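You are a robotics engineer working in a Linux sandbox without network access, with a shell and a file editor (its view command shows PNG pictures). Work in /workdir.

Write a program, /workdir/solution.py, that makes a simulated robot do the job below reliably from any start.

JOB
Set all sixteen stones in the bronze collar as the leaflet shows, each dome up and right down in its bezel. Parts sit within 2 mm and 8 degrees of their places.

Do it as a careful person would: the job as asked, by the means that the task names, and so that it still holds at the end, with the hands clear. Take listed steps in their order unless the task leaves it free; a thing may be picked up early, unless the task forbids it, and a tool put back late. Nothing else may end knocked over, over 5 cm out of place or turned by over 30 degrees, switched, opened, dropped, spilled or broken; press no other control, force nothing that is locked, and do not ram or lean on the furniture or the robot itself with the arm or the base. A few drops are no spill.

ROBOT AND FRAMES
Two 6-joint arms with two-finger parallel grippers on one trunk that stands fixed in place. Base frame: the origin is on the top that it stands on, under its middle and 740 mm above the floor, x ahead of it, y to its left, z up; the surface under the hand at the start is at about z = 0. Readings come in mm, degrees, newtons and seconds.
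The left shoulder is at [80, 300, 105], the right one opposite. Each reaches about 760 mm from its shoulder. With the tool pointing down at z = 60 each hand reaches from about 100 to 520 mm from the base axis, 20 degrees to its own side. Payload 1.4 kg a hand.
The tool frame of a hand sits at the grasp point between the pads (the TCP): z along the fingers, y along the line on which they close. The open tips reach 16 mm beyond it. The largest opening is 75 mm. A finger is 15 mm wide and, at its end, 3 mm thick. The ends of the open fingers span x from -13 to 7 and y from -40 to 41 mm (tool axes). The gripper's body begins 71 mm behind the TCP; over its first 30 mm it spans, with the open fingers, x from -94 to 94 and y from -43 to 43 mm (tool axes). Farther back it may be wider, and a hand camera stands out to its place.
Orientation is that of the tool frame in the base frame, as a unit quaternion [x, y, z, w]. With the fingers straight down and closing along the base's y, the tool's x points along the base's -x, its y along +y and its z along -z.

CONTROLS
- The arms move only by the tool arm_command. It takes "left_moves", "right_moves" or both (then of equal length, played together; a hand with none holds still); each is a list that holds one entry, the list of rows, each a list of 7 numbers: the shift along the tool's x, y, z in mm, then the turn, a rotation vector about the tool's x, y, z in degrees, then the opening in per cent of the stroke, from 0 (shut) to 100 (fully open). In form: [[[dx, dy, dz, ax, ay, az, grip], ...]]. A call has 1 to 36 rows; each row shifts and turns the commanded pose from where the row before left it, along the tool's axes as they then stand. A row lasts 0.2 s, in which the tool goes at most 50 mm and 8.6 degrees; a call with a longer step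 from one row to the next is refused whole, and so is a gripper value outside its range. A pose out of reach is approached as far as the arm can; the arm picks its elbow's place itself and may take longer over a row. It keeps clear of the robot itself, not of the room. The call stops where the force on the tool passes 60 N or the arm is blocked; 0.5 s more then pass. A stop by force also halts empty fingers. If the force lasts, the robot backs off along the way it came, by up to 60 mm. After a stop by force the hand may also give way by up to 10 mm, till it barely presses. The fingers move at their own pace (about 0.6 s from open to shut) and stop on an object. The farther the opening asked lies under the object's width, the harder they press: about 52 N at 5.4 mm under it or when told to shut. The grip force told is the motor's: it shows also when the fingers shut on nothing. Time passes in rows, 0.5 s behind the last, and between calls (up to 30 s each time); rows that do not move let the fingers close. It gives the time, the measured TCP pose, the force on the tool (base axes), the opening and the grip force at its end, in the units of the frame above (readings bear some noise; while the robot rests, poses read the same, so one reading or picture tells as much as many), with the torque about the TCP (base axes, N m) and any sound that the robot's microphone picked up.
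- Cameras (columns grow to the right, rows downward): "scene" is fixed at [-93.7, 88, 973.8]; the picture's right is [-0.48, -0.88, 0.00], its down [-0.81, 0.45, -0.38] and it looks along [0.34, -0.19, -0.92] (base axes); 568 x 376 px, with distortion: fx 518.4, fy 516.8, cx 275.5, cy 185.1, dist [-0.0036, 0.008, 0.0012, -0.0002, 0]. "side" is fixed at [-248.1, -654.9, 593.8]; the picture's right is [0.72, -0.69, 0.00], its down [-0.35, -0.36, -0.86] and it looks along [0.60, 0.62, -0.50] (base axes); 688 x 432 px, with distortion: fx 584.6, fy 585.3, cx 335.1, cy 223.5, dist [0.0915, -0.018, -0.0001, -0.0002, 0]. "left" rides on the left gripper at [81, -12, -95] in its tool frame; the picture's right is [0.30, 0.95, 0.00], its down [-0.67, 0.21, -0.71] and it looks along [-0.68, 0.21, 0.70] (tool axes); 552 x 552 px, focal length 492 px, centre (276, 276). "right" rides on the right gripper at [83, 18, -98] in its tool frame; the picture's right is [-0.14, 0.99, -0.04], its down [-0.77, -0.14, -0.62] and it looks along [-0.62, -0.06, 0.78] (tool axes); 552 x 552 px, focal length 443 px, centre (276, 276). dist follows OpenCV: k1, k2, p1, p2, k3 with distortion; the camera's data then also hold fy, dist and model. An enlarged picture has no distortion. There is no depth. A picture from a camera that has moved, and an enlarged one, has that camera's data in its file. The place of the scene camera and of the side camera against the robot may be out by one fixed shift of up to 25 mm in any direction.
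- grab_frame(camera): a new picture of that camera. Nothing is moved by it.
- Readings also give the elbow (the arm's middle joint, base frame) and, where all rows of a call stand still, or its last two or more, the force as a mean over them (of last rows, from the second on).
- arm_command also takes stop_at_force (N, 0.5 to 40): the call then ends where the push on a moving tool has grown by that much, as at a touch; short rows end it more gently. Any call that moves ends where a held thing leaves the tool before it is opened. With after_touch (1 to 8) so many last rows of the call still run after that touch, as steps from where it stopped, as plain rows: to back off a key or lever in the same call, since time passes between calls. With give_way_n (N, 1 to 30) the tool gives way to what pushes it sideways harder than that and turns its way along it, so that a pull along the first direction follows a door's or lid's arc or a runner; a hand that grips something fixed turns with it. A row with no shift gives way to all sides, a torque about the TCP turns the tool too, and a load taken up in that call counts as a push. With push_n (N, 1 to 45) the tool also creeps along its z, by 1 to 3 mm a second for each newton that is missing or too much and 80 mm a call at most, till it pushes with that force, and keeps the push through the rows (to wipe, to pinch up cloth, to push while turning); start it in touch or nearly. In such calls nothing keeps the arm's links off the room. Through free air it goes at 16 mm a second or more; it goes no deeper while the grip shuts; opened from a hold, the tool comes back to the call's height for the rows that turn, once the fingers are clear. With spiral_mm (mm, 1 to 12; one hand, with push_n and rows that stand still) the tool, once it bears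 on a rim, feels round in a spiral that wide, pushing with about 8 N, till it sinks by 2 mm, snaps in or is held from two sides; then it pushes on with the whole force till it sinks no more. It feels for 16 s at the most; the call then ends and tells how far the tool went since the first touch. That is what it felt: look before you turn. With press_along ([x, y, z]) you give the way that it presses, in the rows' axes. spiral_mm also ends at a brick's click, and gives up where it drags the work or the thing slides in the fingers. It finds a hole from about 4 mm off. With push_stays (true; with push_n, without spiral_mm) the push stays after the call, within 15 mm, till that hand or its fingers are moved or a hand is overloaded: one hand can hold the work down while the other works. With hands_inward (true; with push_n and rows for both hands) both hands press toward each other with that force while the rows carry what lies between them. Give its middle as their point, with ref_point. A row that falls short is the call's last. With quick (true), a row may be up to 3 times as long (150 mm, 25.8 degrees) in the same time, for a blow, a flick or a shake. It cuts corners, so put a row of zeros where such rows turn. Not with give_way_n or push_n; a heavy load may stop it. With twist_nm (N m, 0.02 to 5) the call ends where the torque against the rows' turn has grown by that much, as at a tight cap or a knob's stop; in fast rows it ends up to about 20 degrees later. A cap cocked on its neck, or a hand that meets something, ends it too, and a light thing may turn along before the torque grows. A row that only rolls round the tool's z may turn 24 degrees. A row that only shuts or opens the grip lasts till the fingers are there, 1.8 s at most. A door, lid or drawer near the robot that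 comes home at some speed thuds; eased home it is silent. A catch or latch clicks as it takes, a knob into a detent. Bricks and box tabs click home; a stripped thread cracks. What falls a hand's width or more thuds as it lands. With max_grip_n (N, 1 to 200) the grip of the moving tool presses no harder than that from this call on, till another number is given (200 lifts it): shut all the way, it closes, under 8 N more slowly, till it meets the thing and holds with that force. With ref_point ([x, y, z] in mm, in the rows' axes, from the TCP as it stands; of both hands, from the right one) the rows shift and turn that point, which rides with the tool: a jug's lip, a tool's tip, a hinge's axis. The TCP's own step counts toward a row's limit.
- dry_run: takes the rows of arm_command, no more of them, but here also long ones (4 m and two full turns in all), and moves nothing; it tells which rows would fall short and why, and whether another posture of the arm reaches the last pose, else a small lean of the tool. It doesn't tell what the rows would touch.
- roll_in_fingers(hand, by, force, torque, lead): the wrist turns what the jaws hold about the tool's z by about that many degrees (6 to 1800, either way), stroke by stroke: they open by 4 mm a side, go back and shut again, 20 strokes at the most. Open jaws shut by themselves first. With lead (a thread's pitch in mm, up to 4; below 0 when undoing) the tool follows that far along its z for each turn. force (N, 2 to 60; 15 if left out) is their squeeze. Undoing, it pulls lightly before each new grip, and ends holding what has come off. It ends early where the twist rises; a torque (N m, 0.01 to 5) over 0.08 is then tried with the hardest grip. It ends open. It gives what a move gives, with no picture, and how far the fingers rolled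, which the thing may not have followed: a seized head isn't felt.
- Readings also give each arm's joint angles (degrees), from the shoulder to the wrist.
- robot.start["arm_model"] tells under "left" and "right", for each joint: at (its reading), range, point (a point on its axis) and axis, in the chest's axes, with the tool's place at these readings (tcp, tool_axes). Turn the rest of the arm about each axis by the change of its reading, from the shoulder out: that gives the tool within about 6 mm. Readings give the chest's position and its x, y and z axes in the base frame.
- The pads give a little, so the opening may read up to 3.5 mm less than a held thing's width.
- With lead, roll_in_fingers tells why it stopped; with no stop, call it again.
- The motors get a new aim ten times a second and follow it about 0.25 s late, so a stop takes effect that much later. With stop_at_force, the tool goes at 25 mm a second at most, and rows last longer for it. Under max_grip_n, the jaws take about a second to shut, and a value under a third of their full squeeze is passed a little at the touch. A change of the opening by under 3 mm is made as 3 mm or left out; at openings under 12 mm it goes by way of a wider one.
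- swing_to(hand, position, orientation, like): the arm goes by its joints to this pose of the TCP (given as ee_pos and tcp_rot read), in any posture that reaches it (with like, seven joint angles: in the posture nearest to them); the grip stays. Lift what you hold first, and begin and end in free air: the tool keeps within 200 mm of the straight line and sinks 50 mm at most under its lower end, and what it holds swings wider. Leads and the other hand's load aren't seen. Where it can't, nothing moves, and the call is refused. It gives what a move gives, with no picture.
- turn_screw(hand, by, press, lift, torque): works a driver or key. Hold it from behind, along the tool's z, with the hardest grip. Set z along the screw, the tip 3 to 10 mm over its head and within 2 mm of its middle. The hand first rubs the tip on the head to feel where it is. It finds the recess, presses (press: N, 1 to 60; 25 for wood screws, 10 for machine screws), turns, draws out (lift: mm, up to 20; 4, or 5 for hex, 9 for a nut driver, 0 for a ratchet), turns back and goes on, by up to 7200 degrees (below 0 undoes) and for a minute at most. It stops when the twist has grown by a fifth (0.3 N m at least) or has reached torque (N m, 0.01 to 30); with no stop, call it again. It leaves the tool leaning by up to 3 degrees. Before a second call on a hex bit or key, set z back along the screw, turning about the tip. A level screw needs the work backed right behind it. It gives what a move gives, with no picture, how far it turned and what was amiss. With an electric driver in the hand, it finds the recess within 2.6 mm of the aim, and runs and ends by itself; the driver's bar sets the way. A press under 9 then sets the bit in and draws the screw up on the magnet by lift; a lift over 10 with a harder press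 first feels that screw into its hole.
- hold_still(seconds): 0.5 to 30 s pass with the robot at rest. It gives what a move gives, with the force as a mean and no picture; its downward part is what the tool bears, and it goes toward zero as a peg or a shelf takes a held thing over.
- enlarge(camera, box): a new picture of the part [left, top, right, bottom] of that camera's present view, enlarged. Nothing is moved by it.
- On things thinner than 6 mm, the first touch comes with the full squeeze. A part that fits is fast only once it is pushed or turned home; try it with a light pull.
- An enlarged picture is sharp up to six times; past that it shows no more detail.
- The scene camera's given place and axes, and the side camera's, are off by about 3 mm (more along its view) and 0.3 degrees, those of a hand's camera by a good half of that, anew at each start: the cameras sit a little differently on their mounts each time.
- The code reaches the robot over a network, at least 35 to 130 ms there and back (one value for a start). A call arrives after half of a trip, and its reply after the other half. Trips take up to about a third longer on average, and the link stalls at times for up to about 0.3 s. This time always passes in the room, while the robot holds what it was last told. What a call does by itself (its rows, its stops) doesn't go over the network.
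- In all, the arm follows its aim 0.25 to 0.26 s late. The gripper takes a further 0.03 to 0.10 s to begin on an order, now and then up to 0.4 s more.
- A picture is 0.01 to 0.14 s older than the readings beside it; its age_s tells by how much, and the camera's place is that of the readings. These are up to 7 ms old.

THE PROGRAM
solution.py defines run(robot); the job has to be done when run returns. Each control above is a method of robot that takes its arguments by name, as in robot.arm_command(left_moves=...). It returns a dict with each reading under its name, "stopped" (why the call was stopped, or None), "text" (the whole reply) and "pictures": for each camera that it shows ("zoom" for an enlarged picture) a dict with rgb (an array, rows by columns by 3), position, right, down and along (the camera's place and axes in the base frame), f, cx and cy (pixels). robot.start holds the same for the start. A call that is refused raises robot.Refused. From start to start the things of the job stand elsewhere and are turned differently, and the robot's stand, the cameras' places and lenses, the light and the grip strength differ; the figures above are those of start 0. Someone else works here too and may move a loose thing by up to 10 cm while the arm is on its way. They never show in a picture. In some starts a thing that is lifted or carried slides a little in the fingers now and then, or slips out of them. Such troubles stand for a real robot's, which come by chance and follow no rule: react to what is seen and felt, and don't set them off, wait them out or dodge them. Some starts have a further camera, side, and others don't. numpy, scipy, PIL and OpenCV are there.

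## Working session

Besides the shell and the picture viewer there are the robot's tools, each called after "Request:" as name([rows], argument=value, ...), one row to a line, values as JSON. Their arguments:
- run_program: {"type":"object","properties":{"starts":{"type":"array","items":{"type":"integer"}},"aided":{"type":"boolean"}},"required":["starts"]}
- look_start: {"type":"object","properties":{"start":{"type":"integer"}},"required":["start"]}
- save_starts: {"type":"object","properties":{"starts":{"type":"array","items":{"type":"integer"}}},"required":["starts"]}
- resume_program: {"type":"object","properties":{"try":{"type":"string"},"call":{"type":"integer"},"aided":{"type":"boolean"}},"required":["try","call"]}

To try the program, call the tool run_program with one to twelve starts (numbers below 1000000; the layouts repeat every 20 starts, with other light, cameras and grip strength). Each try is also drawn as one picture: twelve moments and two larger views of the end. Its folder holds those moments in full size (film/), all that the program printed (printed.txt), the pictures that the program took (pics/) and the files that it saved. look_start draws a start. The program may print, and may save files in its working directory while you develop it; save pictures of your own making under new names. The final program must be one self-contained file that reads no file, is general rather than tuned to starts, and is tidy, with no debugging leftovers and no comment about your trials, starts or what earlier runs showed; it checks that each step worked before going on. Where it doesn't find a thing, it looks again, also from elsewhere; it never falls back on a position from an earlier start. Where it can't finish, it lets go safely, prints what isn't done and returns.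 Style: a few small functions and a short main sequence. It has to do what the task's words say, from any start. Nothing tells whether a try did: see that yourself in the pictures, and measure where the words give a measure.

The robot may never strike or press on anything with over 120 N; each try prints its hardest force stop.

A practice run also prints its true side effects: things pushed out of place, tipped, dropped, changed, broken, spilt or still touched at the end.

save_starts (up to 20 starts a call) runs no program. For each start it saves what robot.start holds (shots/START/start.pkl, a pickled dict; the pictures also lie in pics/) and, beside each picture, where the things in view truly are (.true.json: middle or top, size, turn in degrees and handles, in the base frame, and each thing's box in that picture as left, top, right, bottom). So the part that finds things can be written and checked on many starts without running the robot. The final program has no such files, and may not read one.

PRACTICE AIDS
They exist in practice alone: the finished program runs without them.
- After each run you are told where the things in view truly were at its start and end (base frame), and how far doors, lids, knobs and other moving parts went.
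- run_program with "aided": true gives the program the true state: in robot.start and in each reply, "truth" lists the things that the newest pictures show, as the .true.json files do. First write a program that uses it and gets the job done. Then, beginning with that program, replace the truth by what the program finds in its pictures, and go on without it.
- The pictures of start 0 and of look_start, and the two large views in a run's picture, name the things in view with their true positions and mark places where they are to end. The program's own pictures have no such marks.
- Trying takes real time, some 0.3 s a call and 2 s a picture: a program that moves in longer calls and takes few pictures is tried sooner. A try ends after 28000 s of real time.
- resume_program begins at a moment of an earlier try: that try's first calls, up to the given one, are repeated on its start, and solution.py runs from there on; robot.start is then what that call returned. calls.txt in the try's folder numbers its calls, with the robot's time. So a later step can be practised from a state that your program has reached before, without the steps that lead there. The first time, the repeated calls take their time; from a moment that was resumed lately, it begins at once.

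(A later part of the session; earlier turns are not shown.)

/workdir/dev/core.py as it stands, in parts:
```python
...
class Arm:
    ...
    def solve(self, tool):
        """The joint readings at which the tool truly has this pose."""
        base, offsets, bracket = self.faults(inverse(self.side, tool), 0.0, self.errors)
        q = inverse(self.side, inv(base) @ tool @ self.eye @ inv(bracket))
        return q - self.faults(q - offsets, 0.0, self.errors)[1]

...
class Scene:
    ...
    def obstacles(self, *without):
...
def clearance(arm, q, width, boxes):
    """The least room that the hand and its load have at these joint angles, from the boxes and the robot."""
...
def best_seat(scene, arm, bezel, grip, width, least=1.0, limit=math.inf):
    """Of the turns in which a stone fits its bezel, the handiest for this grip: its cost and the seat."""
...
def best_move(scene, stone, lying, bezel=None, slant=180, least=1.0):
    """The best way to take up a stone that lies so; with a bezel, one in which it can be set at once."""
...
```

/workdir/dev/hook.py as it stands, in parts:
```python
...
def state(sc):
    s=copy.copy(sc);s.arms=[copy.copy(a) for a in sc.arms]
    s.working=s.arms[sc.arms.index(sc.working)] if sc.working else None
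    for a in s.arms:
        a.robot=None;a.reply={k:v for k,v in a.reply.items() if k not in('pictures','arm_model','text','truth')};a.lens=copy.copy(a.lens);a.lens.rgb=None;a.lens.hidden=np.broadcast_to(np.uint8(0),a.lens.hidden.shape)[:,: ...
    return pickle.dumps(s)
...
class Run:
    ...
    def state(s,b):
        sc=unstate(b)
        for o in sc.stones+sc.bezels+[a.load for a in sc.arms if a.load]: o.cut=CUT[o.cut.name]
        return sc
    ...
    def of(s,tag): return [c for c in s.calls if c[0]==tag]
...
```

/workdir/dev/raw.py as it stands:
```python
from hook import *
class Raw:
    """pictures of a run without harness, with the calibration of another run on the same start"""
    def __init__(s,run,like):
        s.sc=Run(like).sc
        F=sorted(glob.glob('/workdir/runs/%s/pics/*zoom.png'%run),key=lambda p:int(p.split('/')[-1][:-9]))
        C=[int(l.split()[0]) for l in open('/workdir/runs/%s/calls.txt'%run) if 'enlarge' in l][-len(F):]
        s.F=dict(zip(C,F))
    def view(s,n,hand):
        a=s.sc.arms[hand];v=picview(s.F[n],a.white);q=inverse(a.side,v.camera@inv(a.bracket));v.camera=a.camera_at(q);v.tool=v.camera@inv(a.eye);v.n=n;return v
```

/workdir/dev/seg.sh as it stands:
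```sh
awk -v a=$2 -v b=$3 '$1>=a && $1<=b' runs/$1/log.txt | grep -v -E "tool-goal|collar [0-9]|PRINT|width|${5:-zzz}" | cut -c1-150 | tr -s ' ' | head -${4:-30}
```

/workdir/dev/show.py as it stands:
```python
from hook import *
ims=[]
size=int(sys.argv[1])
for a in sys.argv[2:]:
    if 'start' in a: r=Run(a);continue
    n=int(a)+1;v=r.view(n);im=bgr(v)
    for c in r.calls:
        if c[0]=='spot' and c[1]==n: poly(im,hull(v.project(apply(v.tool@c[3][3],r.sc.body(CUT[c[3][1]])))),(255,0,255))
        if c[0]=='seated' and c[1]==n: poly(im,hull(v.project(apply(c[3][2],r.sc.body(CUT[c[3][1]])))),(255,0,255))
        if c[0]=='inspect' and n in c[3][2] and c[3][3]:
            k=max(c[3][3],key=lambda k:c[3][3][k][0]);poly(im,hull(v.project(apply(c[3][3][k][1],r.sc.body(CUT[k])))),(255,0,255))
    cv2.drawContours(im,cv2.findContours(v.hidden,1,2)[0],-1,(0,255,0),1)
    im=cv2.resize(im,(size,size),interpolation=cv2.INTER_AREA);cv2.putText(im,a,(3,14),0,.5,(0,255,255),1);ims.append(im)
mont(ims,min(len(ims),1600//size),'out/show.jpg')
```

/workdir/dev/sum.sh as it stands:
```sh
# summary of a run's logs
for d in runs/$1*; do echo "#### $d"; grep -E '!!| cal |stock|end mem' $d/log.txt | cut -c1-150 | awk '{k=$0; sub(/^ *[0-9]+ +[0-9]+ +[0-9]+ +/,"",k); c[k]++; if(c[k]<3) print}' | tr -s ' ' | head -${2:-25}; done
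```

Request:
run_program(starts=[214,216,217,218,219,229,223,232])

```text
start 214: the program ran to its end; ended at 1691 s after 1545 calls; force stops 0; side effects: none; picture: runs/030_start214/film.png
truly, at the start (base frame, mm): collar setting block middle [277.0, -41.0, 15.0], turned 8.0 degrees; carnelian oval middle [370.0, -343.0, 14.0], turned 154.0 degrees; amethyst oval middle [283.0, -249.0, 14.0], turned 9.0 degrees; malachite drop middle [223.0, -314.0, 14.0], turned -95.0 degrees; turquoise drop middle [229.0, -274.0, 14.0], turned -106.0 degrees; large lapis drop middle [395.0, 218.0, 14.0], turned 158.0 degrees; turquoise drop middle [329.0, 247.0, 14.0], turned 132.0 degrees; malachite drop middle [295.0, -287.0, 14.0], turned -42.0 degrees; amethyst oval middle [360.0, 255.0, 14.0], turned 11.0 degrees; carnelian oval middle [459.0, 192.0, 14.0], turned -10.0 degrees; malachite cabochon middle [397.0, -262.0, 14.0], turned -4.0 degrees; lapis square middle [309.0, -366.0, 14.0], turned -6.0 degrees; amber square middle [251.0, 174.0, 14.0], turned -162.0 degrees; howlite hexagon middle [420.0, -339.0, 14.0], turned -64.0 degrees; amber square middle [442.0, 143.0, 14.0], turned 65.0 degrees; lapis square middle [308.0, 221.0, 14.0], turned -100.0 degrees
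truly, at the end (base frame, mm): collar setting block middle [202.0, 11.0, 15.0], turned 8.0 degrees; carnelian oval middle [100.0, 36.0, 35.0], turned -76.0 degrees; amethyst oval middle [115.0, 3.0, 35.0], turned 126.0 degrees; malachite drop middle [140.0, -21.0, 35.0], turned -34.0 degrees; turquoise drop middle [243.0, -26.0, 35.0], turned 30.0 degrees; large lapis drop middle [209.0, -38.0, 35.0], turned 8.0 degrees; turquoise drop middle [173.0, -36.0, 35.0], turned -14.0 degrees; malachite drop middle [271.0, -4.0, 35.0], turned 50.0 degrees; amethyst oval middle [289.0, 27.0, 35.0], turned 71.0 degrees; carnelian oval middle [294.0, 63.0, 35.0], turned -89.0 degrees; malachite cabochon middle [135.0, 41.0, 35.0], turned 136.0 degrees; lapis square middle [251.0, 30.0, 35.0], turned -28.0 degrees; amber square middle [175.0, 0.0, 35.0], turned 161.0 degrees; howlite hexagon middle [204.0, -2.0, 35.0], turned 8.0 degrees; amber square middle [231.0, 8.0, 35.0], turned 125.0 degrees; lapis square middle [150.0, 16.0, 35.0], turned -136.0 degrees
All sixteen stones are set.

start 216: the program ran to its end; ended at 1710 s after 1377 calls; force stops 0; side effects: none; picture: runs/030_start216/film.png
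truly, at the start (base frame, mm): collar setting block middle [266.0, -109.0, 13.0], turned -102.0 degrees; amethyst oval middle [383.0, -381.0, 3.0], turned 29.0 degrees; carnelian oval middle [219.0, -338.0, 11.0], turned 96.0 degrees; malachite drop middle [296.0, -305.0, 11.0], turned -12.0 degrees; turquoise drop middle [178.0, -342.0, 11.0], turned 17.0 degrees; large lapis drop middle [305.0, 220.0, 8.0], turned -6.0 degrees; turquoise drop middle [174.0, 226.0, 3.0], turned 81.0 degrees; malachite drop middle [285.0, -429.0, 3.0], turned 161.0 degrees; carnelian oval middle [150.0, 145.0, 3.0], turned -32.0 degrees; amethyst oval middle [406.0, 205.0, 3.0], turned -99.0 degrees; malachite cabochon middle [379.0, -425.0, 3.0], turned -55.0 degrees; lapis square middle [241.0, -262.0, 2.0], turned 119.0 degrees; amber square middle [277.0, 191.0, 11.0], turned 1.0 degrees; howlite hexagon middle [163.0, -297.0, 11.0], turned -51.0 degrees; amber square middle [266.0, 135.0, 11.0], turned 141.0 degrees; lapis square middle [352.0, 220.0, 2.0], turned -147.0 degrees
truly, at the end (base frame, mm): collar setting block middle [266.0, -109.0, 13.0], turned -102.0 degrees; amethyst oval middle [324.0, -19.0, 33.0], turned 174.0 degrees; carnelian oval middle [252.0, -198.0, 33.0], turned 141.0 degrees; malachite drop middle [227.0, -170.0, 33.0], turned -60.0 degrees; turquoise drop middle [229.0, -65.0, 33.0], turned -123.0 degrees; large lapis drop middle [216.0, -98.0, 33.0], turned -102.0 degrees; turquoise drop middle [215.0, -136.0, 33.0], turned -81.0 degrees; malachite drop middle [255.0, -38.0, 33.0], turned -145.0 degrees; carnelian oval middle [287.0, -21.0, 33.0], turned 15.0 degrees; amethyst oval middle [284.0, -216.0, 33.0], turned -19.0 degrees;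 malachite cabochon middle [292.0, -179.0, 33.0], turned -74.0 degrees; lapis square middle [267.0, -162.0, 33.0], turned 42.0 degrees; amber square middle [253.0, -136.0, 33.0], turned -75.0 degrees; howlite hexagon middle [252.0, -106.0, 33.0], turned -42.0 degrees; amber square middle [265.0, -79.0, 33.0], turned -129.0 degrees; lapis square middle [288.0, -60.0, 33.0], turned -66.0 degrees
All sixteen stones are set.

start 217: the program ran to its end; ended at 1690 s after 1402 calls; force stops 0; side effects: none; picture: runs/030_start217/film.png
truly, at the start (base frame, mm): collar setting block middle [266.0, -5.0, 10.0], turned -176.0 degrees; amethyst oval middle [420.0, -318.0, 7.0], turned 78.0 degrees; carnelian oval middle [185.0, -243.0, 7.0], turned 83.0 degrees; malachite drop middle [417.0, 246.0, 7.0], turned 33.0 degrees; turquoise drop middle [352.0, -233.0, 7.0], turned 57.0 degrees; large lapis drop middle [268.0, 285.0, 7.0], turned -155.0 degrees; turquoise drop middle [256.0, 143.0, -2.0], turned 140.0 degrees; malachite drop middle [218.0, -227.0, 7.0], turned -85.0 degrees; carnelian oval middle [415.0, 152.0, 7.0], turned 20.0 degrees; amethyst oval middle [269.0, -341.0, 7.0], turned 74.0 degrees; malachite cabochon middle [378.0, -382.0, -2.0], turned -3.0 degrees; lapis square middle [356.0, 199.0, 7.0], turned -144.0 degrees; amber square middle [231.0, 274.0, 7.0], turned 174.0 degrees; howlite hexagon middle [388.0, -298.0, 7.0], turned 127.0 degrees; amber square middle [294.0, 208.0, 7.0], turned -55.0 degrees; lapis square middle [164.0, 218.0, -2.0], turned -169.0 degrees
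truly, at the end (base frame, mm): collar setting block middle [266.0, -5.0, 10.0], turned -176.0 degrees; amethyst oval middle [379.0, -42.0, 32.0], turned 100.0 degrees; carnelian oval middle [167.0, -17.0, 32.0], turned 66.0 degrees; malachite drop middle [338.0, 27.0, 32.0], turned 142.0 degrees; turquoise drop middle [223.0, 41.0, 32.0], turned -155.0 degrees; large lapis drop middle [262.0, 51.0, 32.0], turned -176.0 degrees; turquoise drop middle [302.0, 46.0, 32.0], turned 162.0 degrees; malachite drop middle [190.0, 17.0, 32.0], turned -134.0 degrees; carnelian oval middle [365.0, -3.0, 32.0], turned 121.0 degrees; amethyst oval middle [159.0, -56.0, 32.0], turned 88.0 degrees; malachite cabochon middle [199.0, -54.0, 32.0], turned 51.0 degrees; lapis square middle [324.0, -15.0, 32.0], turned -140.0 degrees; amber square middle [233.0, 1.0, 32.0], turned -149.0 degrees; howlite hexagon middle [265.0, 10.0, 32.0], turned 124.0 degrees; amber square middle [298.0, 5.0, 32.0], turned -113.0 degrees; lapis square middle [209.0, -22.0, 32.0], turned 148.0 degrees
All sixteen stones are set.

start 218: the program ran to its end; ended at 1811 s after 1367 calls; force stops 0; side effects: none; picture: runs/030_start218/film.png
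truly, at the start (base frame, mm): collar setting block middle [267.0, -90.0, 16.0], turned -88.0 degrees; amethyst oval middle [255.0, -331.0, 15.0], turned -116.0 degrees; carnelian oval middle [220.0, -318.0, 15.0], turned -88.0 degrees; malachite drop middle [272.0, -378.0, 15.0], turned -25.0 degrees; turquoise drop middle [321.0, -444.0, 6.0], turned -122.0 degrees; large lapis drop middle [279.0, 230.0, 6.0], turned 84.0 degrees; turquoise drop middle [307.0, 132.0, 15.0], turned -11.0 degrees; malachite drop middle [387.0, -378.0, 6.0], turned 142.0 degrees; carnelian oval middle [281.0, 89.0, 15.0], turned 155.0 degrees; amethyst oval middle [203.0, 92.0, 15.0], turned 124.0 degrees; malachite cabochon middle [266.0, -276.0, 6.0], turned 122.0 degrees; lapis square middle [341.0, 123.0, 15.0], turned 36.0 degrees; amber square middle [427.0, 198.0, 6.0], turned 162.0 degrees; howlite hexagon middle [470.0, -398.0, 6.0], turned -98.0 degrees; amber square middle [340.0, -299.0, 15.0], turned -55.0 degrees; lapis square middle [374.0, 195.0, 15.0], turned -57.0 degrees
truly, at the end (base frame, mm): collar setting block middle [267.0, -90.0, 16.0], turned -88.0 degrees; amethyst oval middle [303.0, 9.0, 36.0], turned 9.0 degrees; carnelian oval middle [273.0, -178.0, 36.0], turned 154.0 degrees; malachite drop middle [241.0, -25.0, 36.0], turned -131.0 degrees; turquoise drop middle [224.0, -127.0, 36.0], turned -68.0 degrees; large lapis drop middle [217.0, -92.0, 36.0], turned -88.0 degrees; malachite drop middle [244.0, -157.0, 36.0], turned -45.0 degrees; carnelian oval middle [268.0, -3.0, 36.0], turned 28.0 degrees; amethyst oval middle [308.0, -188.0, 36.0], turned 175.0 degrees; malachite cabochon middle [308.0, -152.0, 36.0], turned -110.0 degrees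; amber square middle [260.0, -119.0, 36.0], turned -151.0 degrees; amber square middle [259.0, -62.0, 36.0], turned 65.0 degrees; lapis square middle [277.0, -39.0, 36.0], turned -52.0 degrees; malachite cabochon middle [304.0, -27.0, 36.0], turned -125.0 degrees; polishing cloth middle [261.0, 476.0, 17.0], its own corners [[318.0, 548.0, 0.0], [267.0, 559.0, 7.0], [231.0, 384.0, 0.0], [342.0, 457.0, 12.0]], 29% lying open; second stone board middle [258.0, -346.0, 3.0], turned -93.0 degrees
All sixteen stones are set.

start 219: the program ran to its end; ended at 1540 s after 1240 calls; force stops 0; side effects: none; picture: runs/030_start219/film.png
truly, at the start (base frame, mm): collar setting block middle [291.0, -63.0, 10.0], turned -90.0 degrees; carnelian oval middle [276.0, -382.0, -1.0], turned -14.0 degrees; amethyst oval middle [379.0, -380.0, -1.0], turned -34.0 degrees; malachite drop middle [296.0, -319.0, 8.0], turned 75.0 degrees; turquoise drop middle [216.0, -340.0, 8.0], turned 158.0 degrees; large lapis drop middle [214.0, 240.0, 8.0], turned 34.0 degrees; turquoise drop middle [235.0, 263.0, 8.0], turned -7.0 degrees; malachite drop middle [328.0, 180.0, 8.0], turned 99.0 degrees; amethyst oval middle [380.0, -287.0, 8.0], turned 8.0 degrees; carnelian oval middle [399.0, 135.0, 8.0], turned 8.0 degrees; malachite cabochon middle [434.0, -295.0, 8.0], turned 85.0 degrees; lapis square middle [268.0, 231.0, 8.0], turned 84.0 degrees; amber square middle [364.0, 247.0, 8.0], turned -83.0 degrees; howlite hexagon middle [334.0, -352.0, 8.0], turned -180.0 degrees; amber square middle [335.0, 116.0, -1.0], turned 87.0 degrees; lapis square middle [256.0, 120.0, -1.0], turned -9.0 degrees
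truly, at the end (base frame, mm): collar setting block middle [326.0, -50.0, 10.0], turned -87.0 degrees; carnelian oval middle [373.0, -152.0, 31.0], turned 177.0 degrees; amethyst oval middle [326.0, 45.0, 31.0], turned -150.0 degrees; malachite drop middle [296.0, 19.0, 31.0], turned -129.0 degrees; turquoise drop middle [278.0, -14.0, 31.0], turned -109.0 degrees; large lapis drop middle [273.0, -52.0, 31.0], turned -88.0 degrees; turquoise drop middle [282.0, -89.0, 31.0], turned -66.0 degrees; malachite drop middle [304.0, -122.0, 31.0], turned -45.0 degrees; amethyst oval middle [335.0, -143.0, 31.0], turned 156.0 degrees; carnelian oval middle [362.0, 58.0, 31.0], turned 8.0 degrees; malachite cabochon middle [365.0, 19.0, 31.0], turned 21.0 degrees; lapis square middle [336.0, 5.0, 31.0], turned 129.0 degrees; amber square middle [317.0, -20.0, 31.0], turned -114.0 degrees; howlite hexagon middle [311.0, -51.0, 31.0], turned -147.0 degrees; amber square middle [321.0, -81.0, 31.0], turned 120.0 degrees; lapis square middle [342.0, -103.0, 31.0], turned -33.0 degrees
All sixteen stones are set.

start 229: the program ran to its end; ended at 2074 s after 1685 calls; force stops 0; side effects: none; picture: runs/030_start229/film.png
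truly, at the start (base frame, mm): collar setting block middle [298.0, -95.0, 13.0], turned -96.0 degrees; carnelian oval middle [177.0, -346.0, 11.0], turned 141.0 degrees; amethyst oval middle [257.0, -298.0, 3.0], turned -132.0 degrees; malachite drop middle [312.0, -423.0, 11.0], turned -155.0 degrees; turquoise drop middle [310.0, -338.0, 11.0], turned -31.0 degrees; large lapis drop middle [363.0, 196.0, 10.0], turned -174.0 degrees; turquoise drop middle [295.0, 147.0, 11.0], turned -34.0 degrees; malachite drop middle [170.0, -414.0, 11.0], turned -145.0 degrees; amethyst oval middle [333.0, 70.0, 11.0], turned 106.0 degrees; carnelian oval middle [367.0, 143.0, 11.0], turned 142.0 degrees; malachite cabochon middle [250.0, -383.0, 11.0], turned -174.0 degrees; lapis square middle [412.0, -399.0, 3.0], turned 127.0 degrees; amber square middle [320.0, 207.0, 3.0], turned -129.0 degrees; howlite hexagon middle [369.0, -431.0, 11.0], turned -42.0 degrees; amber square middle [217.0, 194.0, 3.0], turned 125.0 degrees; lapis square middle [423.0, 224.0, 4.0], turned 32.0 degrees
truly, at the end (base frame, mm): collar setting block middle [246.0, -138.0, 13.0], turned -93.0 degrees; carnelian oval middle [289.0, -44.0, 32.0], turned -178.0 degrees; amethyst oval middle [245.0, -225.0, 32.0], turned -30.0 degrees; malachite drop middle [226.0, -72.0, 32.0], turned -136.0 degrees; turquoise drop middle [206.0, -101.0, 32.0], turned -114.0 degrees; large lapis drop middle [198.0, -136.0, 32.0], turned -93.0 degrees; turquoise drop middle [201.0, -171.0, 32.0], turned -71.0 degrees; malachite drop middle [218.0, -202.0, 32.0], turned -51.0 degrees; amethyst oval middle [255.0, -52.0, 32.0], turned 23.0 degrees; carnelian oval middle [279.0, -237.0, 32.0], turned 171.0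 degrees; malachite cabochon middle [288.0, -79.0, 32.0], turned -169.0 degrees; lapis square middle [260.0, -89.0, 32.0], turned -147.0 degrees; amber square middle [237.0, -166.0, 32.0], turned -156.0 degrees; howlite hexagon middle [232.0, -138.0, 32.0], turned -33.0 degrees; amber square middle [241.0, -110.0, 32.0], turned -30.0 degrees; lapis square middle [255.0, -189.0, 32.0], turned 141.0 degrees
All sixteen stones are set.

start 223: the program ran to its end; ended at 1587 s after 1297 calls; force stops 0; side effects: none; picture: runs/030_start223/film.png
truly, at the start (base frame, mm): collar setting block middle [323.0, -13.0, 11.0], turned -87.0 degrees; carnelian oval middle [450.0, -259.0, 8.0], turned -73.0 degrees; amethyst oval middle [413.0, -338.0, 0.0], turned 46.0 degrees; malachite drop middle [271.0, 205.0, 8.0], turned 14.0 degrees; turquoise drop middle [305.0, -312.0, 8.0], turned 178.0 degrees; large lapis drop middle [348.0, 312.0, 0.0], turned 79.0 degrees; turquoise drop middle [313.0, -262.0, 8.0], turned 175.0 degrees; malachite drop middle [254.0, -208.0, 8.0], turned -14.0 degrees; amethyst oval middle [427.0, 262.0, 8.0], turned 147.0 degrees; carnelian oval middle [195.0, 163.0, 0.0], turned 173.0 degrees; malachite cabochon middle [359.0, -218.0, 8.0], turned -72.0 degrees; lapis square middle [461.0, -335.0, 0.0], turned -130.0 degrees; amber square middle [282.0, 311.0, 3.0], turned -32.0 degrees; howlite hexagon middle [366.0, -355.0, 1.0], turned 28.0 degrees; amber square middle [359.0, 186.0, 8.0], turned 5.0 degrees; lapis square middle [237.0, 176.0, 8.0], turned 90.0 degrees
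truly, at the end (base frame, mm): collar setting block middle [323.0, -13.0, 11.0], turned -87.0 degrees; carnelian oval middle [372.0, -122.0, 33.0], turned -3.0 degrees; amethyst oval middle [332.0, -112.0, 33.0], turned 156.0 degrees; malachite drop middle [292.0, 60.0, 33.0], turned -130.0 degrees; turquoise drop middle [272.0, 24.0, 33.0], turned -108.0 degrees; large lapis drop middle [267.0, -16.0, 33.0], turned -87.0 degrees; turquoise drop middle [276.0, -56.0, 33.0], turned -66.0 degrees; malachite drop middle [299.0, -89.0, 33.0], turned -45.0 degrees; amethyst oval middle [323.0, 86.0, 33.0], turned 30.0 degrees; carnelian oval middle [361.0, 99.0, 33.0], turned -171.0 degrees; malachite cabochon middle [370.0, -81.0, 33.0], turned -72.0 degrees; lapis square middle [339.0, -70.0, 33.0], turned -33.0 degrees; amber square middle [316.0, -46.0, 33.0], turned 119.0 degrees; howlite hexagon middle [307.0, -14.0, 33.0], turned -147.0 degrees; amber square middle [313.0, 19.0, 33.0], turned -24.0 degrees; lapis square middle [333.0, 45.0, 33.0], turned 39.0 degrees
All sixteen stones are set.

start 232: the program ran to its end; ended at 1699 s after 1415 calls; force stops 0; side effects: none; picture: runs/030_start232/film.png
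truly, at the start (base frame, mm): collar setting block middle [292.0, 29.0, 16.0], turned -11.0 degrees; carnelian oval middle [389.0, -333.0, 13.0], turned -106.0 degrees; amethyst oval middle [257.0, -210.0, 13.0], turned -73.0 degrees; malachite drop middle [359.0, -328.0, 13.0], turned -166.0 degrees; turquoise drop middle [410.0, -279.0, 4.0], turned -42.0 degrees; large lapis drop middle [419.0, 231.0, 13.0], turned 56.0 degrees; turquoise drop middle [200.0, -178.0, 13.0], turned -74.0 degrees; malachite drop middle [275.0, 298.0, 13.0], turned 14.0 degrees; amethyst oval middle [258.0, 219.0, 13.0], turned 49.0 degrees; carnelian oval middle [461.0, 173.0, 9.0], turned 88.0 degrees; malachite cabochon middle [208.0, -225.0, 13.0], turned 14.0 degrees; lapis square middle [381.0, 193.0, 13.0], turned -83.0 degrees; amber square middle [247.0, 179.0, 13.0], turned -144.0 degrees; howlite hexagon middle [254.0, -279.0, 13.0], turned 45.0 degrees; amber square middle [208.0, -287.0, 13.0], turned 177.0 degrees; lapis square middle [398.0, 301.0, 4.0], turned -101.0 degrees
truly, at the end (base frame, mm): collar setting block middle [292.0, 29.0, 16.0], turned -11.0 degrees; carnelian oval middle [190.0, 94.0, 38.0], turned 86.0 degrees; amethyst oval middle [194.0, 52.0, 38.0], turned -74.0 degrees; malachite drop middle [362.0, -12.0, 38.0], turned 31.0 degrees; turquoise drop middle [323.0, -27.0, 38.0], turned 12.0 degrees; large lapis drop middle [282.0, -27.0, 38.0], turned -11.0 degrees; turquoise drop middle [243.0, -12.0, 38.0], turned -30.0 degrees; malachite drop middle [213.0, 16.0, 38.0], turned -53.0 degrees; amethyst oval middle [392.0, 15.0, 38.0], turned 52.0 degrees; carnelian oval middle [411.0, 52.0, 38.0], turned 74.0 degrees; malachite cabochon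 middle [370.0, 60.0, 38.0], turned -64.0 degrees; lapis square middle [238.0, 53.0, 38.0], turned -65.0 degrees; amber square middle [258.0, 27.0, 38.0], turned 52.0 degrees; howlite hexagon middle [289.0, 13.0, 38.0], turned -11.0 degrees; amber square middle [323.0, 15.0, 38.0], turned -164.0 degrees; lapis square middle [352.0, 32.0, 38.0], turned 134.0 degrees
All sixteen stones are set.
```

```bash
cd /workdir && sh dev/sum.sh 030 14
```

```text
#### runs/030_start214
 55 62 2 !! TROUBLE calibrate the left arm could not be calibrated
 205 221 14 cal 0.934 (205.0 57.3 28.0 t0 h7) [array([ 1.43, -0.4 , -2.05]), array([-1.82, 0.32, 0.94])] (26, 0.87)
 647 954 113 stock 16 trays 2 missing []
1545 1690 126 end mem 355
#### runs/030_start216
 141 148 10 cal 0.96 (311.2 -119.3 28.1 t0 h-100) [array([-1.57, 0.34, -2.32]), array([-0.86, -0.84, 0.27])] (26, 0.98)
 568 841 103 !! relocated (311.2 -119.3 28.1 t0 h-100) (311.8 -122.9 28.1 t0 h-101)
 568 841 103 stock 16 trays 2 missing []
1315 1656 123 !! relocated (311.8 -122.9 28.1 t0 h-101) (311.7 -119.1 28.1 t0 h-100)
1377 1709 125 end mem 355
#### runs/030_start217
 130 141 9 cal 1.055 (260.0 -60.0 28.1 t0 h-176) [array([ 2.64, 0.36, -4.01]), array([-2.01, -0.5 , -1.31])] (26, 0.73)
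 570 876 96 stock 16 trays 2 missing []
 958 1284 112 !! STOP stopped in row 3 (right hand): the held thing left the tool; the commanded pose is now the measured one
1140 1454 114 !! STOP stopped in row 4 (left hand): the held thing left the tool; the commanded pose is now the measured one
1402 1689 120 end mem 335
#### runs/030_start218
 129 144 9 cal 0.939 (308.3 -90.9 31.2 t0 h-89) [array([-0.06, -0.99, -0.11]), array([ 1.57, 1.76, -0.37])] (26, 0.68)
 535 839 91 stock 16 trays 2 missing []
1367 1810 114 end mem 352
#### runs/030_start219
 129 136 9 cal 1.004 (334.5 -56.8 25.0 t0 h-89) [array([-0.57, 1.97, 1.1 ]), array([-0.36, 0.31, -1.37])] (26, 0.79)
 538 790 89 !! relocated (334.5 -56.8 25.0 t0 h-89) (369.1 -40.5 25.0 t0 h-86)
 538 790 89 stock 16 trays 2 missing []
1240 1539 106 end mem 363
#### runs/030_start223
 134 139 9 cal 1.057 (371.7 -19.9 27.7 t0 h-89) [array([-0.77, 0.67, -1.54]), array([-1.27, 1.19, 1.09])] (25, 0.75)
 494 726 78 stock 16 trays 2 missing []
 751 1016 84 !! MISS [ 0.2 1.1 11.2 -0. 0.8 0. ] [37. 37. 71. 73. 87. 5.] 4 lo [37. 37. 71. 71. 87. 5.] hi [37. 38. 72. 73. 87. 5.] [-9.2
 756 1020 84 !! NOT SEATED malac-cabo 0.32 fl -0.32 seen 0.65 [-0.3 -0.3 0.1 0.1 -0.1 0. ]
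 762 1025 84 !! NOT SEATED malac-cabo 0.25 fl -0.32 seen 0.61 [-0.4 -0.2 0.3 0.1 0. -0. ]
 767 1031 84 !! NOT SEATED malac-cabo 0.26 fl -0.39 seen 0.59 [-0.4 0.1 -0.1 -0. 0. -0. ]
 772 1039 85 !! NOT SEATED malac-cabo 0.19 fl -0.33 seen 0.61 [-0.3 0. 0.3 0. 0. -0. ]
 784 1054 87 !! UNSET
1266 1566 99 !! NOT SEATED amber-squa 0.46 fl 0.08 seen 0.55 [-0.3 0.1 -0.1 0. -0.2 0.3]
1297 1586 101 end mem 335
#### runs/030_start229
 54 54 3 !! TROUBLE calibrate the left arm could not be calibrated
 181 187 12 cal 0.925 (295.0 -139.7 27.7 t0 h-93) [array([ 0.91, 0.78, -3.2 ]), array([-5.78, 2.75, 1.64])] (26, 0.9)
 651 942 130 stock 16 trays 2 missing []
 764 1063 132 !! NOT SEATED amber-squa 0.64 fl 0.67 seen 0.56 [ 0.1 -0.1 0.2 -0. -0.1 0. ]
 784 1091 133 !! TROUBLE pick there is no free way for the hand
1603 1999 183 !! NOT SEATED carne-oval 0.42 fl -0.11 seen 0.78 [ 0.1 0.2 0.1 0. -0.2 0.1]
1685 2073 186 end mem 377
#### runs/030_start232
 130 140 9 cal 1.075 (289.5 94.8 33.0 t0 h-8) [array([1.54, 0.27, 2.85]), array([ 0.83, 0.49, -3.51])] (26, 0.85)
 286 370 18 !! MISS [ 4.6 7.8 -2.9 -2. 0.7 -1.7] [ 17. 27. 55. 84. 119. -108.] 18 lo [ -22. -12. 55. 69. 93. -108.] hi [ 17. 2
 538 816 93 stock 16 trays 2 missing []
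 785 1089 97 !! TROUBLE pick the stone no longer lies as it did
1287 1579 113 !! STOP stopped in row 4 (right hand): the held thing left the tool; the commanded pose is now the measured one
1415 1698 118 end mem 340
```

```bash
cd /workdir && sh dev/seg.sh 030_start223 715 860 70; echo; sh dev/seg.sh 030_start229 755 800 30; echo; sh dev/seg.sh 030_start217 952 965; sh dev/seg.sh 030_start217 1136 1146;  sh dev/seg.sh 030_start232 1283 1293; python dev/show.py 400 030_start223 745 756 762 767
```

```text
 719 981 84 seated lapis-squa 0.77 fl 0.44 seen 0.69 [-0.1 -0.1 0. 0.1 0.7 0.8]
 719 981 84 == advance 5 malac-cabo
 719 981 84 pick left malac-cabo (315.1 248.5 11.5 t1 h50) slant 0 w 16 cost 11/9
 726 991 84 spot lying 0.88 seen 1.00 [ 0. 1. 35.5] d [-0.7 0.2 -0.1] [-0. 0. 0.]
 733 998 84 spot held 0.87 seen 0.44 [ 0.1 0.1 13.8] d [-0.5 0.1 -0.4] [-0. -0. 0.]
 733 998 84 set
 738 1003 84 spot held 0.96 seen 0.42 [ 0.3 0.1 13.5] d [ 0.1 -0. -0.3] [-0. 0. 0.]
 743 1007 84 spot held 0.81 seen 0.42 [ 0.4 0.1 13.3] d [ 0.2 0. -0.2] [-0. 0. 0.]
 749 1013 84 let_go (359.2 50.5 36.8 t0 h10) off [0.08 0.1 0.4 ] [-1.2, 1.6, 0.2]
 751 1016 84 !! MISS [ 0.2 1.1 11.2 -0. 0.8 0. ] [37. 37. 71. 73. 87. 5.] 4 lo [37. 37. 71. 71. 87. 5.] hi [37. 38. 72. 73. 87. 5.] [-9.2
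 756 1020 84 !! NOT SEATED malac-cabo 0.32 fl -0.32 seen 0.65 [-0.3 -0.3 0.1 0.1 -0.1 0. ]
 756 1020 84 examine_bezel malac-cabo
 762 1025 84 !! NOT SEATED malac-cabo 0.25 fl -0.32 seen 0.61 [-0.4 -0.2 0.3 0.1 0. -0. ]
 767 1031 84 !! NOT SEATED malac-cabo 0.26 fl -0.39 seen 0.59 [-0.4 0.1 -0.1 -0. 0. -0. ]
 772 1039 85 !! NOT SEATED malac-cabo 0.19 fl -0.33 seen 0.61 [-0.3 0. 0.3 0. 0. -0. ]
 784 1054 87 inspect malac OK 3 cabo (359.0 52.3 38.5 t61 h132) h43.7 d4 0.72 lead 0.48
 784 1054 87 !! UNSET
 784 1054 87 == advance 5 malac-cabo
 784 1054 87 pick left malac-cabo (359.0 52.3 38.5 t61 h132) slant 20 w 16 cost 36/33
 789 1062 88 spot lying 0.72 seen 1.00 [15.3 -0.5 32.9] d [ 0.4 0.3 -0. ] [ 1. -0. 1.]
 796 1070 88 spot held 0.67 seen 0.46 [ 0.3 0.1 15. ] d [-1.9 0.1 -1.2] [-0. -1. -0.]
 796 1070 88 set
 801 1076 88 spot held 0.77 seen 0.45 [ 0.3 0.1 14.8] d [ 0. 0. -0.2] [0. 1. 0.]
 806 1079 88 spot held 0.65 seen 0.45 [ 0.3 0.1 14.8] d [ 0. -0. 0.] [-0. 0. -0.]
 811 1085 88 let_go (360.3 50.5 36.5 t0 h-110) off [-0.21 -0.2 0.9 ] [0.9, -0.2, 2.4]
 818 1091 88 seated malac-cabo 0.61 fl 0.11 seen 0.89 [-0.1 -0.1 0.1 0.4 -0.4 0. ]
 818 1091 88 == advance 6 malac-cabo
 818 1091 88 pick right malac-cabo (346.6 -228.5 11.7 t1 h-8) slant 0 w 16 cost 10/9
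 825 1101 88 spot lying 0.90 seen 1.00 [ 3.5 3.4 38.1] d [-0. -0.1 -0.2] [-0. 0. 0.]
 833 1109 88 spot held 0.97 seen 0.45 [-0.3 -0. 14.5] d [-0.7 -0. -0.5] [-0. 0. 0.]
 833 1109 88 set
 838 1113 88 spot held 0.94 seen 0.45 [-0.1 0. 14.1] d [ 0.1 0. -0.3] [-0. 0. -0.]
 843 1117 89 spot held 0.77 seen 0.45 [-0. 0. 14.] d [ 0.1 0. -0.2] [-0. 0. 0.]
 849 1124 89 let_go (362.9 -91.2 35.9 t0 h-8) off [-0.27 0.01 0.38] [-1.7, -0.9, 1.4]
 856 1130 89 seated malac-cabo 0.73 fl -0.27 seen 0.65 [ 0.2 -0.1 0.1 0.4 0.4 0. ]
 856 1130 89 == advance 7 lapis-larg
 856 1130 89 pick left lapis-larg (350.7 304.1 4.0 t1 h77) slant 15 w 24 cost 40/33

 757 1057 132 let_go (238.6 -164.9 35.6 t0 h24) off [0.29 0.36 0.45] [-1.4, 2.1, -0.7]
 764 1063 132 !! NOT SEATED amber-squa 0.64 fl 0.67 seen 0.56 [ 0.1 -0.1 0.2 -0. -0.1 0. ]
 764 1063 132 examine_bezel amber-squa
 772 1074 132 seated amber-squa 0.69 fl 0.57 seen 0.68 [ 0.1 0. 0. -0. -0. -0.1]
 777 1080 132 seated amber-squa 0.59 fl 0.40 seen 0.66 [ 0.2 -0.1 0.2 0.1 -0.2 0.2]
 783 1090 132 seated amber-squa 0.65 fl 0.53 seen 0.55 [ 0. -0.1 0.1 0.4 -0.1 -0.1]
 783 1090 132 filled
 783 1090 132 == advance 3 lapis-squa
 783 1090 133 pick right lapis-squa (417.8 -401.6 8.4 t90 h-82) slant 80 w 13 cost 88/84
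 784 1091 133 !! TROUBLE pick there is no free way for the hand
 784 1091 133 recover
 791 1099 134 collar stays
 791 1099 134 == advance 3 lapis-squa
 791 1099 134 find_again lapis [ 417.76 -401.56 8.38]

 952 1277 112 spot held 0.84 seen 0.41 [ 0.1 -0. 13.7] d [ 0.2 0. -0.3] [0. 0. 0.]
 956 1281 112 let_go (189.9 -53.9 35.9 t0 h25) off [-0.1 -0.04 -0.19] [0.0, -0.3, 0.4]
 958 1284 112 !! STOP stopped in row 3 (right hand): the held thing left the tool; the commanded pose is now the measured one
 963 1288 112 seated malac-cabo 0.67 fl 0.18 seen 0.65 [ 0.1 0.3 0.1 -0.1 -0.1 -0. ]
 963 1288 112 == advance 7 lapis-larg
 965 1288 112 pick left lapis-larg (258.3 286.7 13.0 t0 h-155) slant 0 w 24 cost 18/15
1138 1451 114 let_go (328.5 26.9 36.4 t0 h142) off [-0.37 0.06 0.44] [-0.3, 0.4, 2.5]
1140 1454 114 !! STOP stopped in row 4 (left hand): the held thing left the tool; the commanded pose is now the measured one
1145 1458 115 seated malac-drop 0.82 fl 0.74 seen 0.70 [-0.1 0.2 -0. 0.3 0.8 -0. ]
1145 1458 115 == advance 11 malac-drop
1285 1576 113 let_go (177.1 99.3 42.2 t0 h-92) off [0.21 0.02 0.49] [1.0, 2.7, 2.0]
1287 1579 113 !! STOP stopped in row 4 (right hand): the held thing left the tool; the commanded pose is now the measured one
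1292 1582 113 seated carne-oval 0.66 fl 0.17 seen 0.71 [-0.3 -0. 0.2 0.1 -0.1 0.5]
1292 1582 113 == advance 15 carne-oval
1292 1582 113 pick left carne-oval (443.9 191.9 13.3 t34 h92) slant 35 w 18 cost 52/48Traceback (most recent call last):
  File "/workdir/dev/show.py", line 6, in <module>
    n=int(a)+1;v=r.view(n);im=bgr(v)
                 ~~~~~~^^^
  File "/workdir/dev/hook.py", line 151, in view
    e=s.V[n];v=picview(s.F[n],e['white']);v.read=v.camera;v.camera=e['camera'];v.tool=e['tool'];v.n=n;v.e=e;v.arm=s.sc.arms[e['hand']=='right']
      ~~~^^^
KeyError: 746
```

```bash
cd /workdir && python dev/show.py 400 030_start223 743 755 756 762; grep -E '^ *(749|750|751|752|753|754) ' runs/030_start223/log.txt; sed -n '745,757p' runs/030_start223/calls.txt | cut -c1-220
```

```text
 749 1013   84    let_go (359.2 50.5 36.8 t0 h10) off [0.08 0.1  0.4 ] [-1.2, 1.6, 0.2]
 751 1016   84     !! MISS [ 0.2  1.1 11.2 -0.   0.8  0. ] [37. 37. 71. 73. 87.  5.] 4 lo [37. 37. 71. 71. 87.  5.] hi [37. 38. 72. 73. 87.  5.] [-9.2, 6.8, -7.9]
745 1009.3 s arm_command
746 1010.4 s arm_command
747 1011.6 s arm_command
748 1012.7 s arm_command
749 1013.9 s arm_command
750 1015.4 s arm_command
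751 1016.9 s arm_command
752 1018.5 s arm_command
753 1019.7 s arm_command
754 1020.7 s hold_still
755 1020.8 s enlarge
756 1020.9 s enlarge
757 1021.0 s dry_run
```

View /workdir/out/show.jpg

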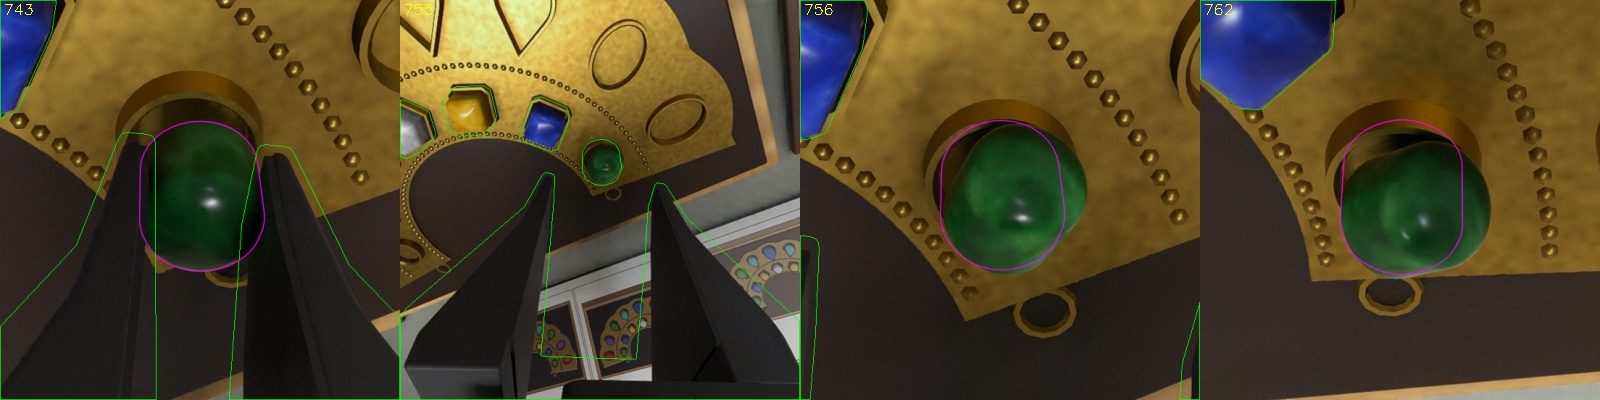

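```bash
cd /workdir && grep -c "held thing left" runs/02[468]*/log.txt runs/030*/log.txt | awk -F: '{s+=$2} END {print s, NR}'; grep -h "MISS" runs/029*/log.txt runs/030*/log.txt | wc -l; cat > dev/t62.py <<'E'
import os;os.environ['OMP_NUM_THREADS']=os.environ['OPENBLAS_NUM_THREADS']='1'
from raw import *
from multiprocessing import Pool
Arm.can_work_at=lambda *a:True
def job(name):
    r=Run(name);out=[]
    for c in r.of('advance'):
        sc=r.state(c[2]);b=sc.bezels[c[3][0]];S=[s for s in sc.stones if (s.kind,s.cut)==(b.kind,b.cut)];x=[]
        for g in(5,9,11):
            core.RELEASE_GAP=g;M=[m for s in S if (m:=best_move(sc,s,s.pose,b))];m=min(M,key=lambda m:m.cost,default=None);x.append(m.cost if m else 999)
            if m and g==9:
                seat=best_seat(sc,m.arm,b,m.hold.tool,m.hold.width)[1];room=clearance(m.arm,m.arm.solve(sc.collar@seat@m.hold.tool),m.hold.width+g,sc.obstacles(b))
        if x[0]<999: out.append((*x,room))
    return out
if __name__=='__main__':
    names=[f.split('/')[-2] for f in sorted(glob.glob('/workdir/runs/030_*/log.pkl')+glob.glob('/workdir/runs/028_*/log.pkl'))]
    with Pool(2) as P_: D=np.array(sum(P_.map(job,names,1),[]))
    print(len(D),np.sort(D[:,1]-D[:,0])[-12:],np.sort(D[:,2]-D[:,0])[-12:],np.sort(D[:,3])[:12])
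E
timeout 550 python dev/t62.py
```

```text
76 35
7
257 [2.19 2.44 2.45 2.58 2.67 2.72 2.87 2.98 3.03 3.2  3.21 3.72] [3.06 3.26 3.3  3.54 3.54 3.55 3.76 3.82 3.92 4.42 4.57 5.06] [1.38 1.53 1.78 2.09 2.14 2.23 2.23 2.48 2.48 2.57 2.91 2.91]
```

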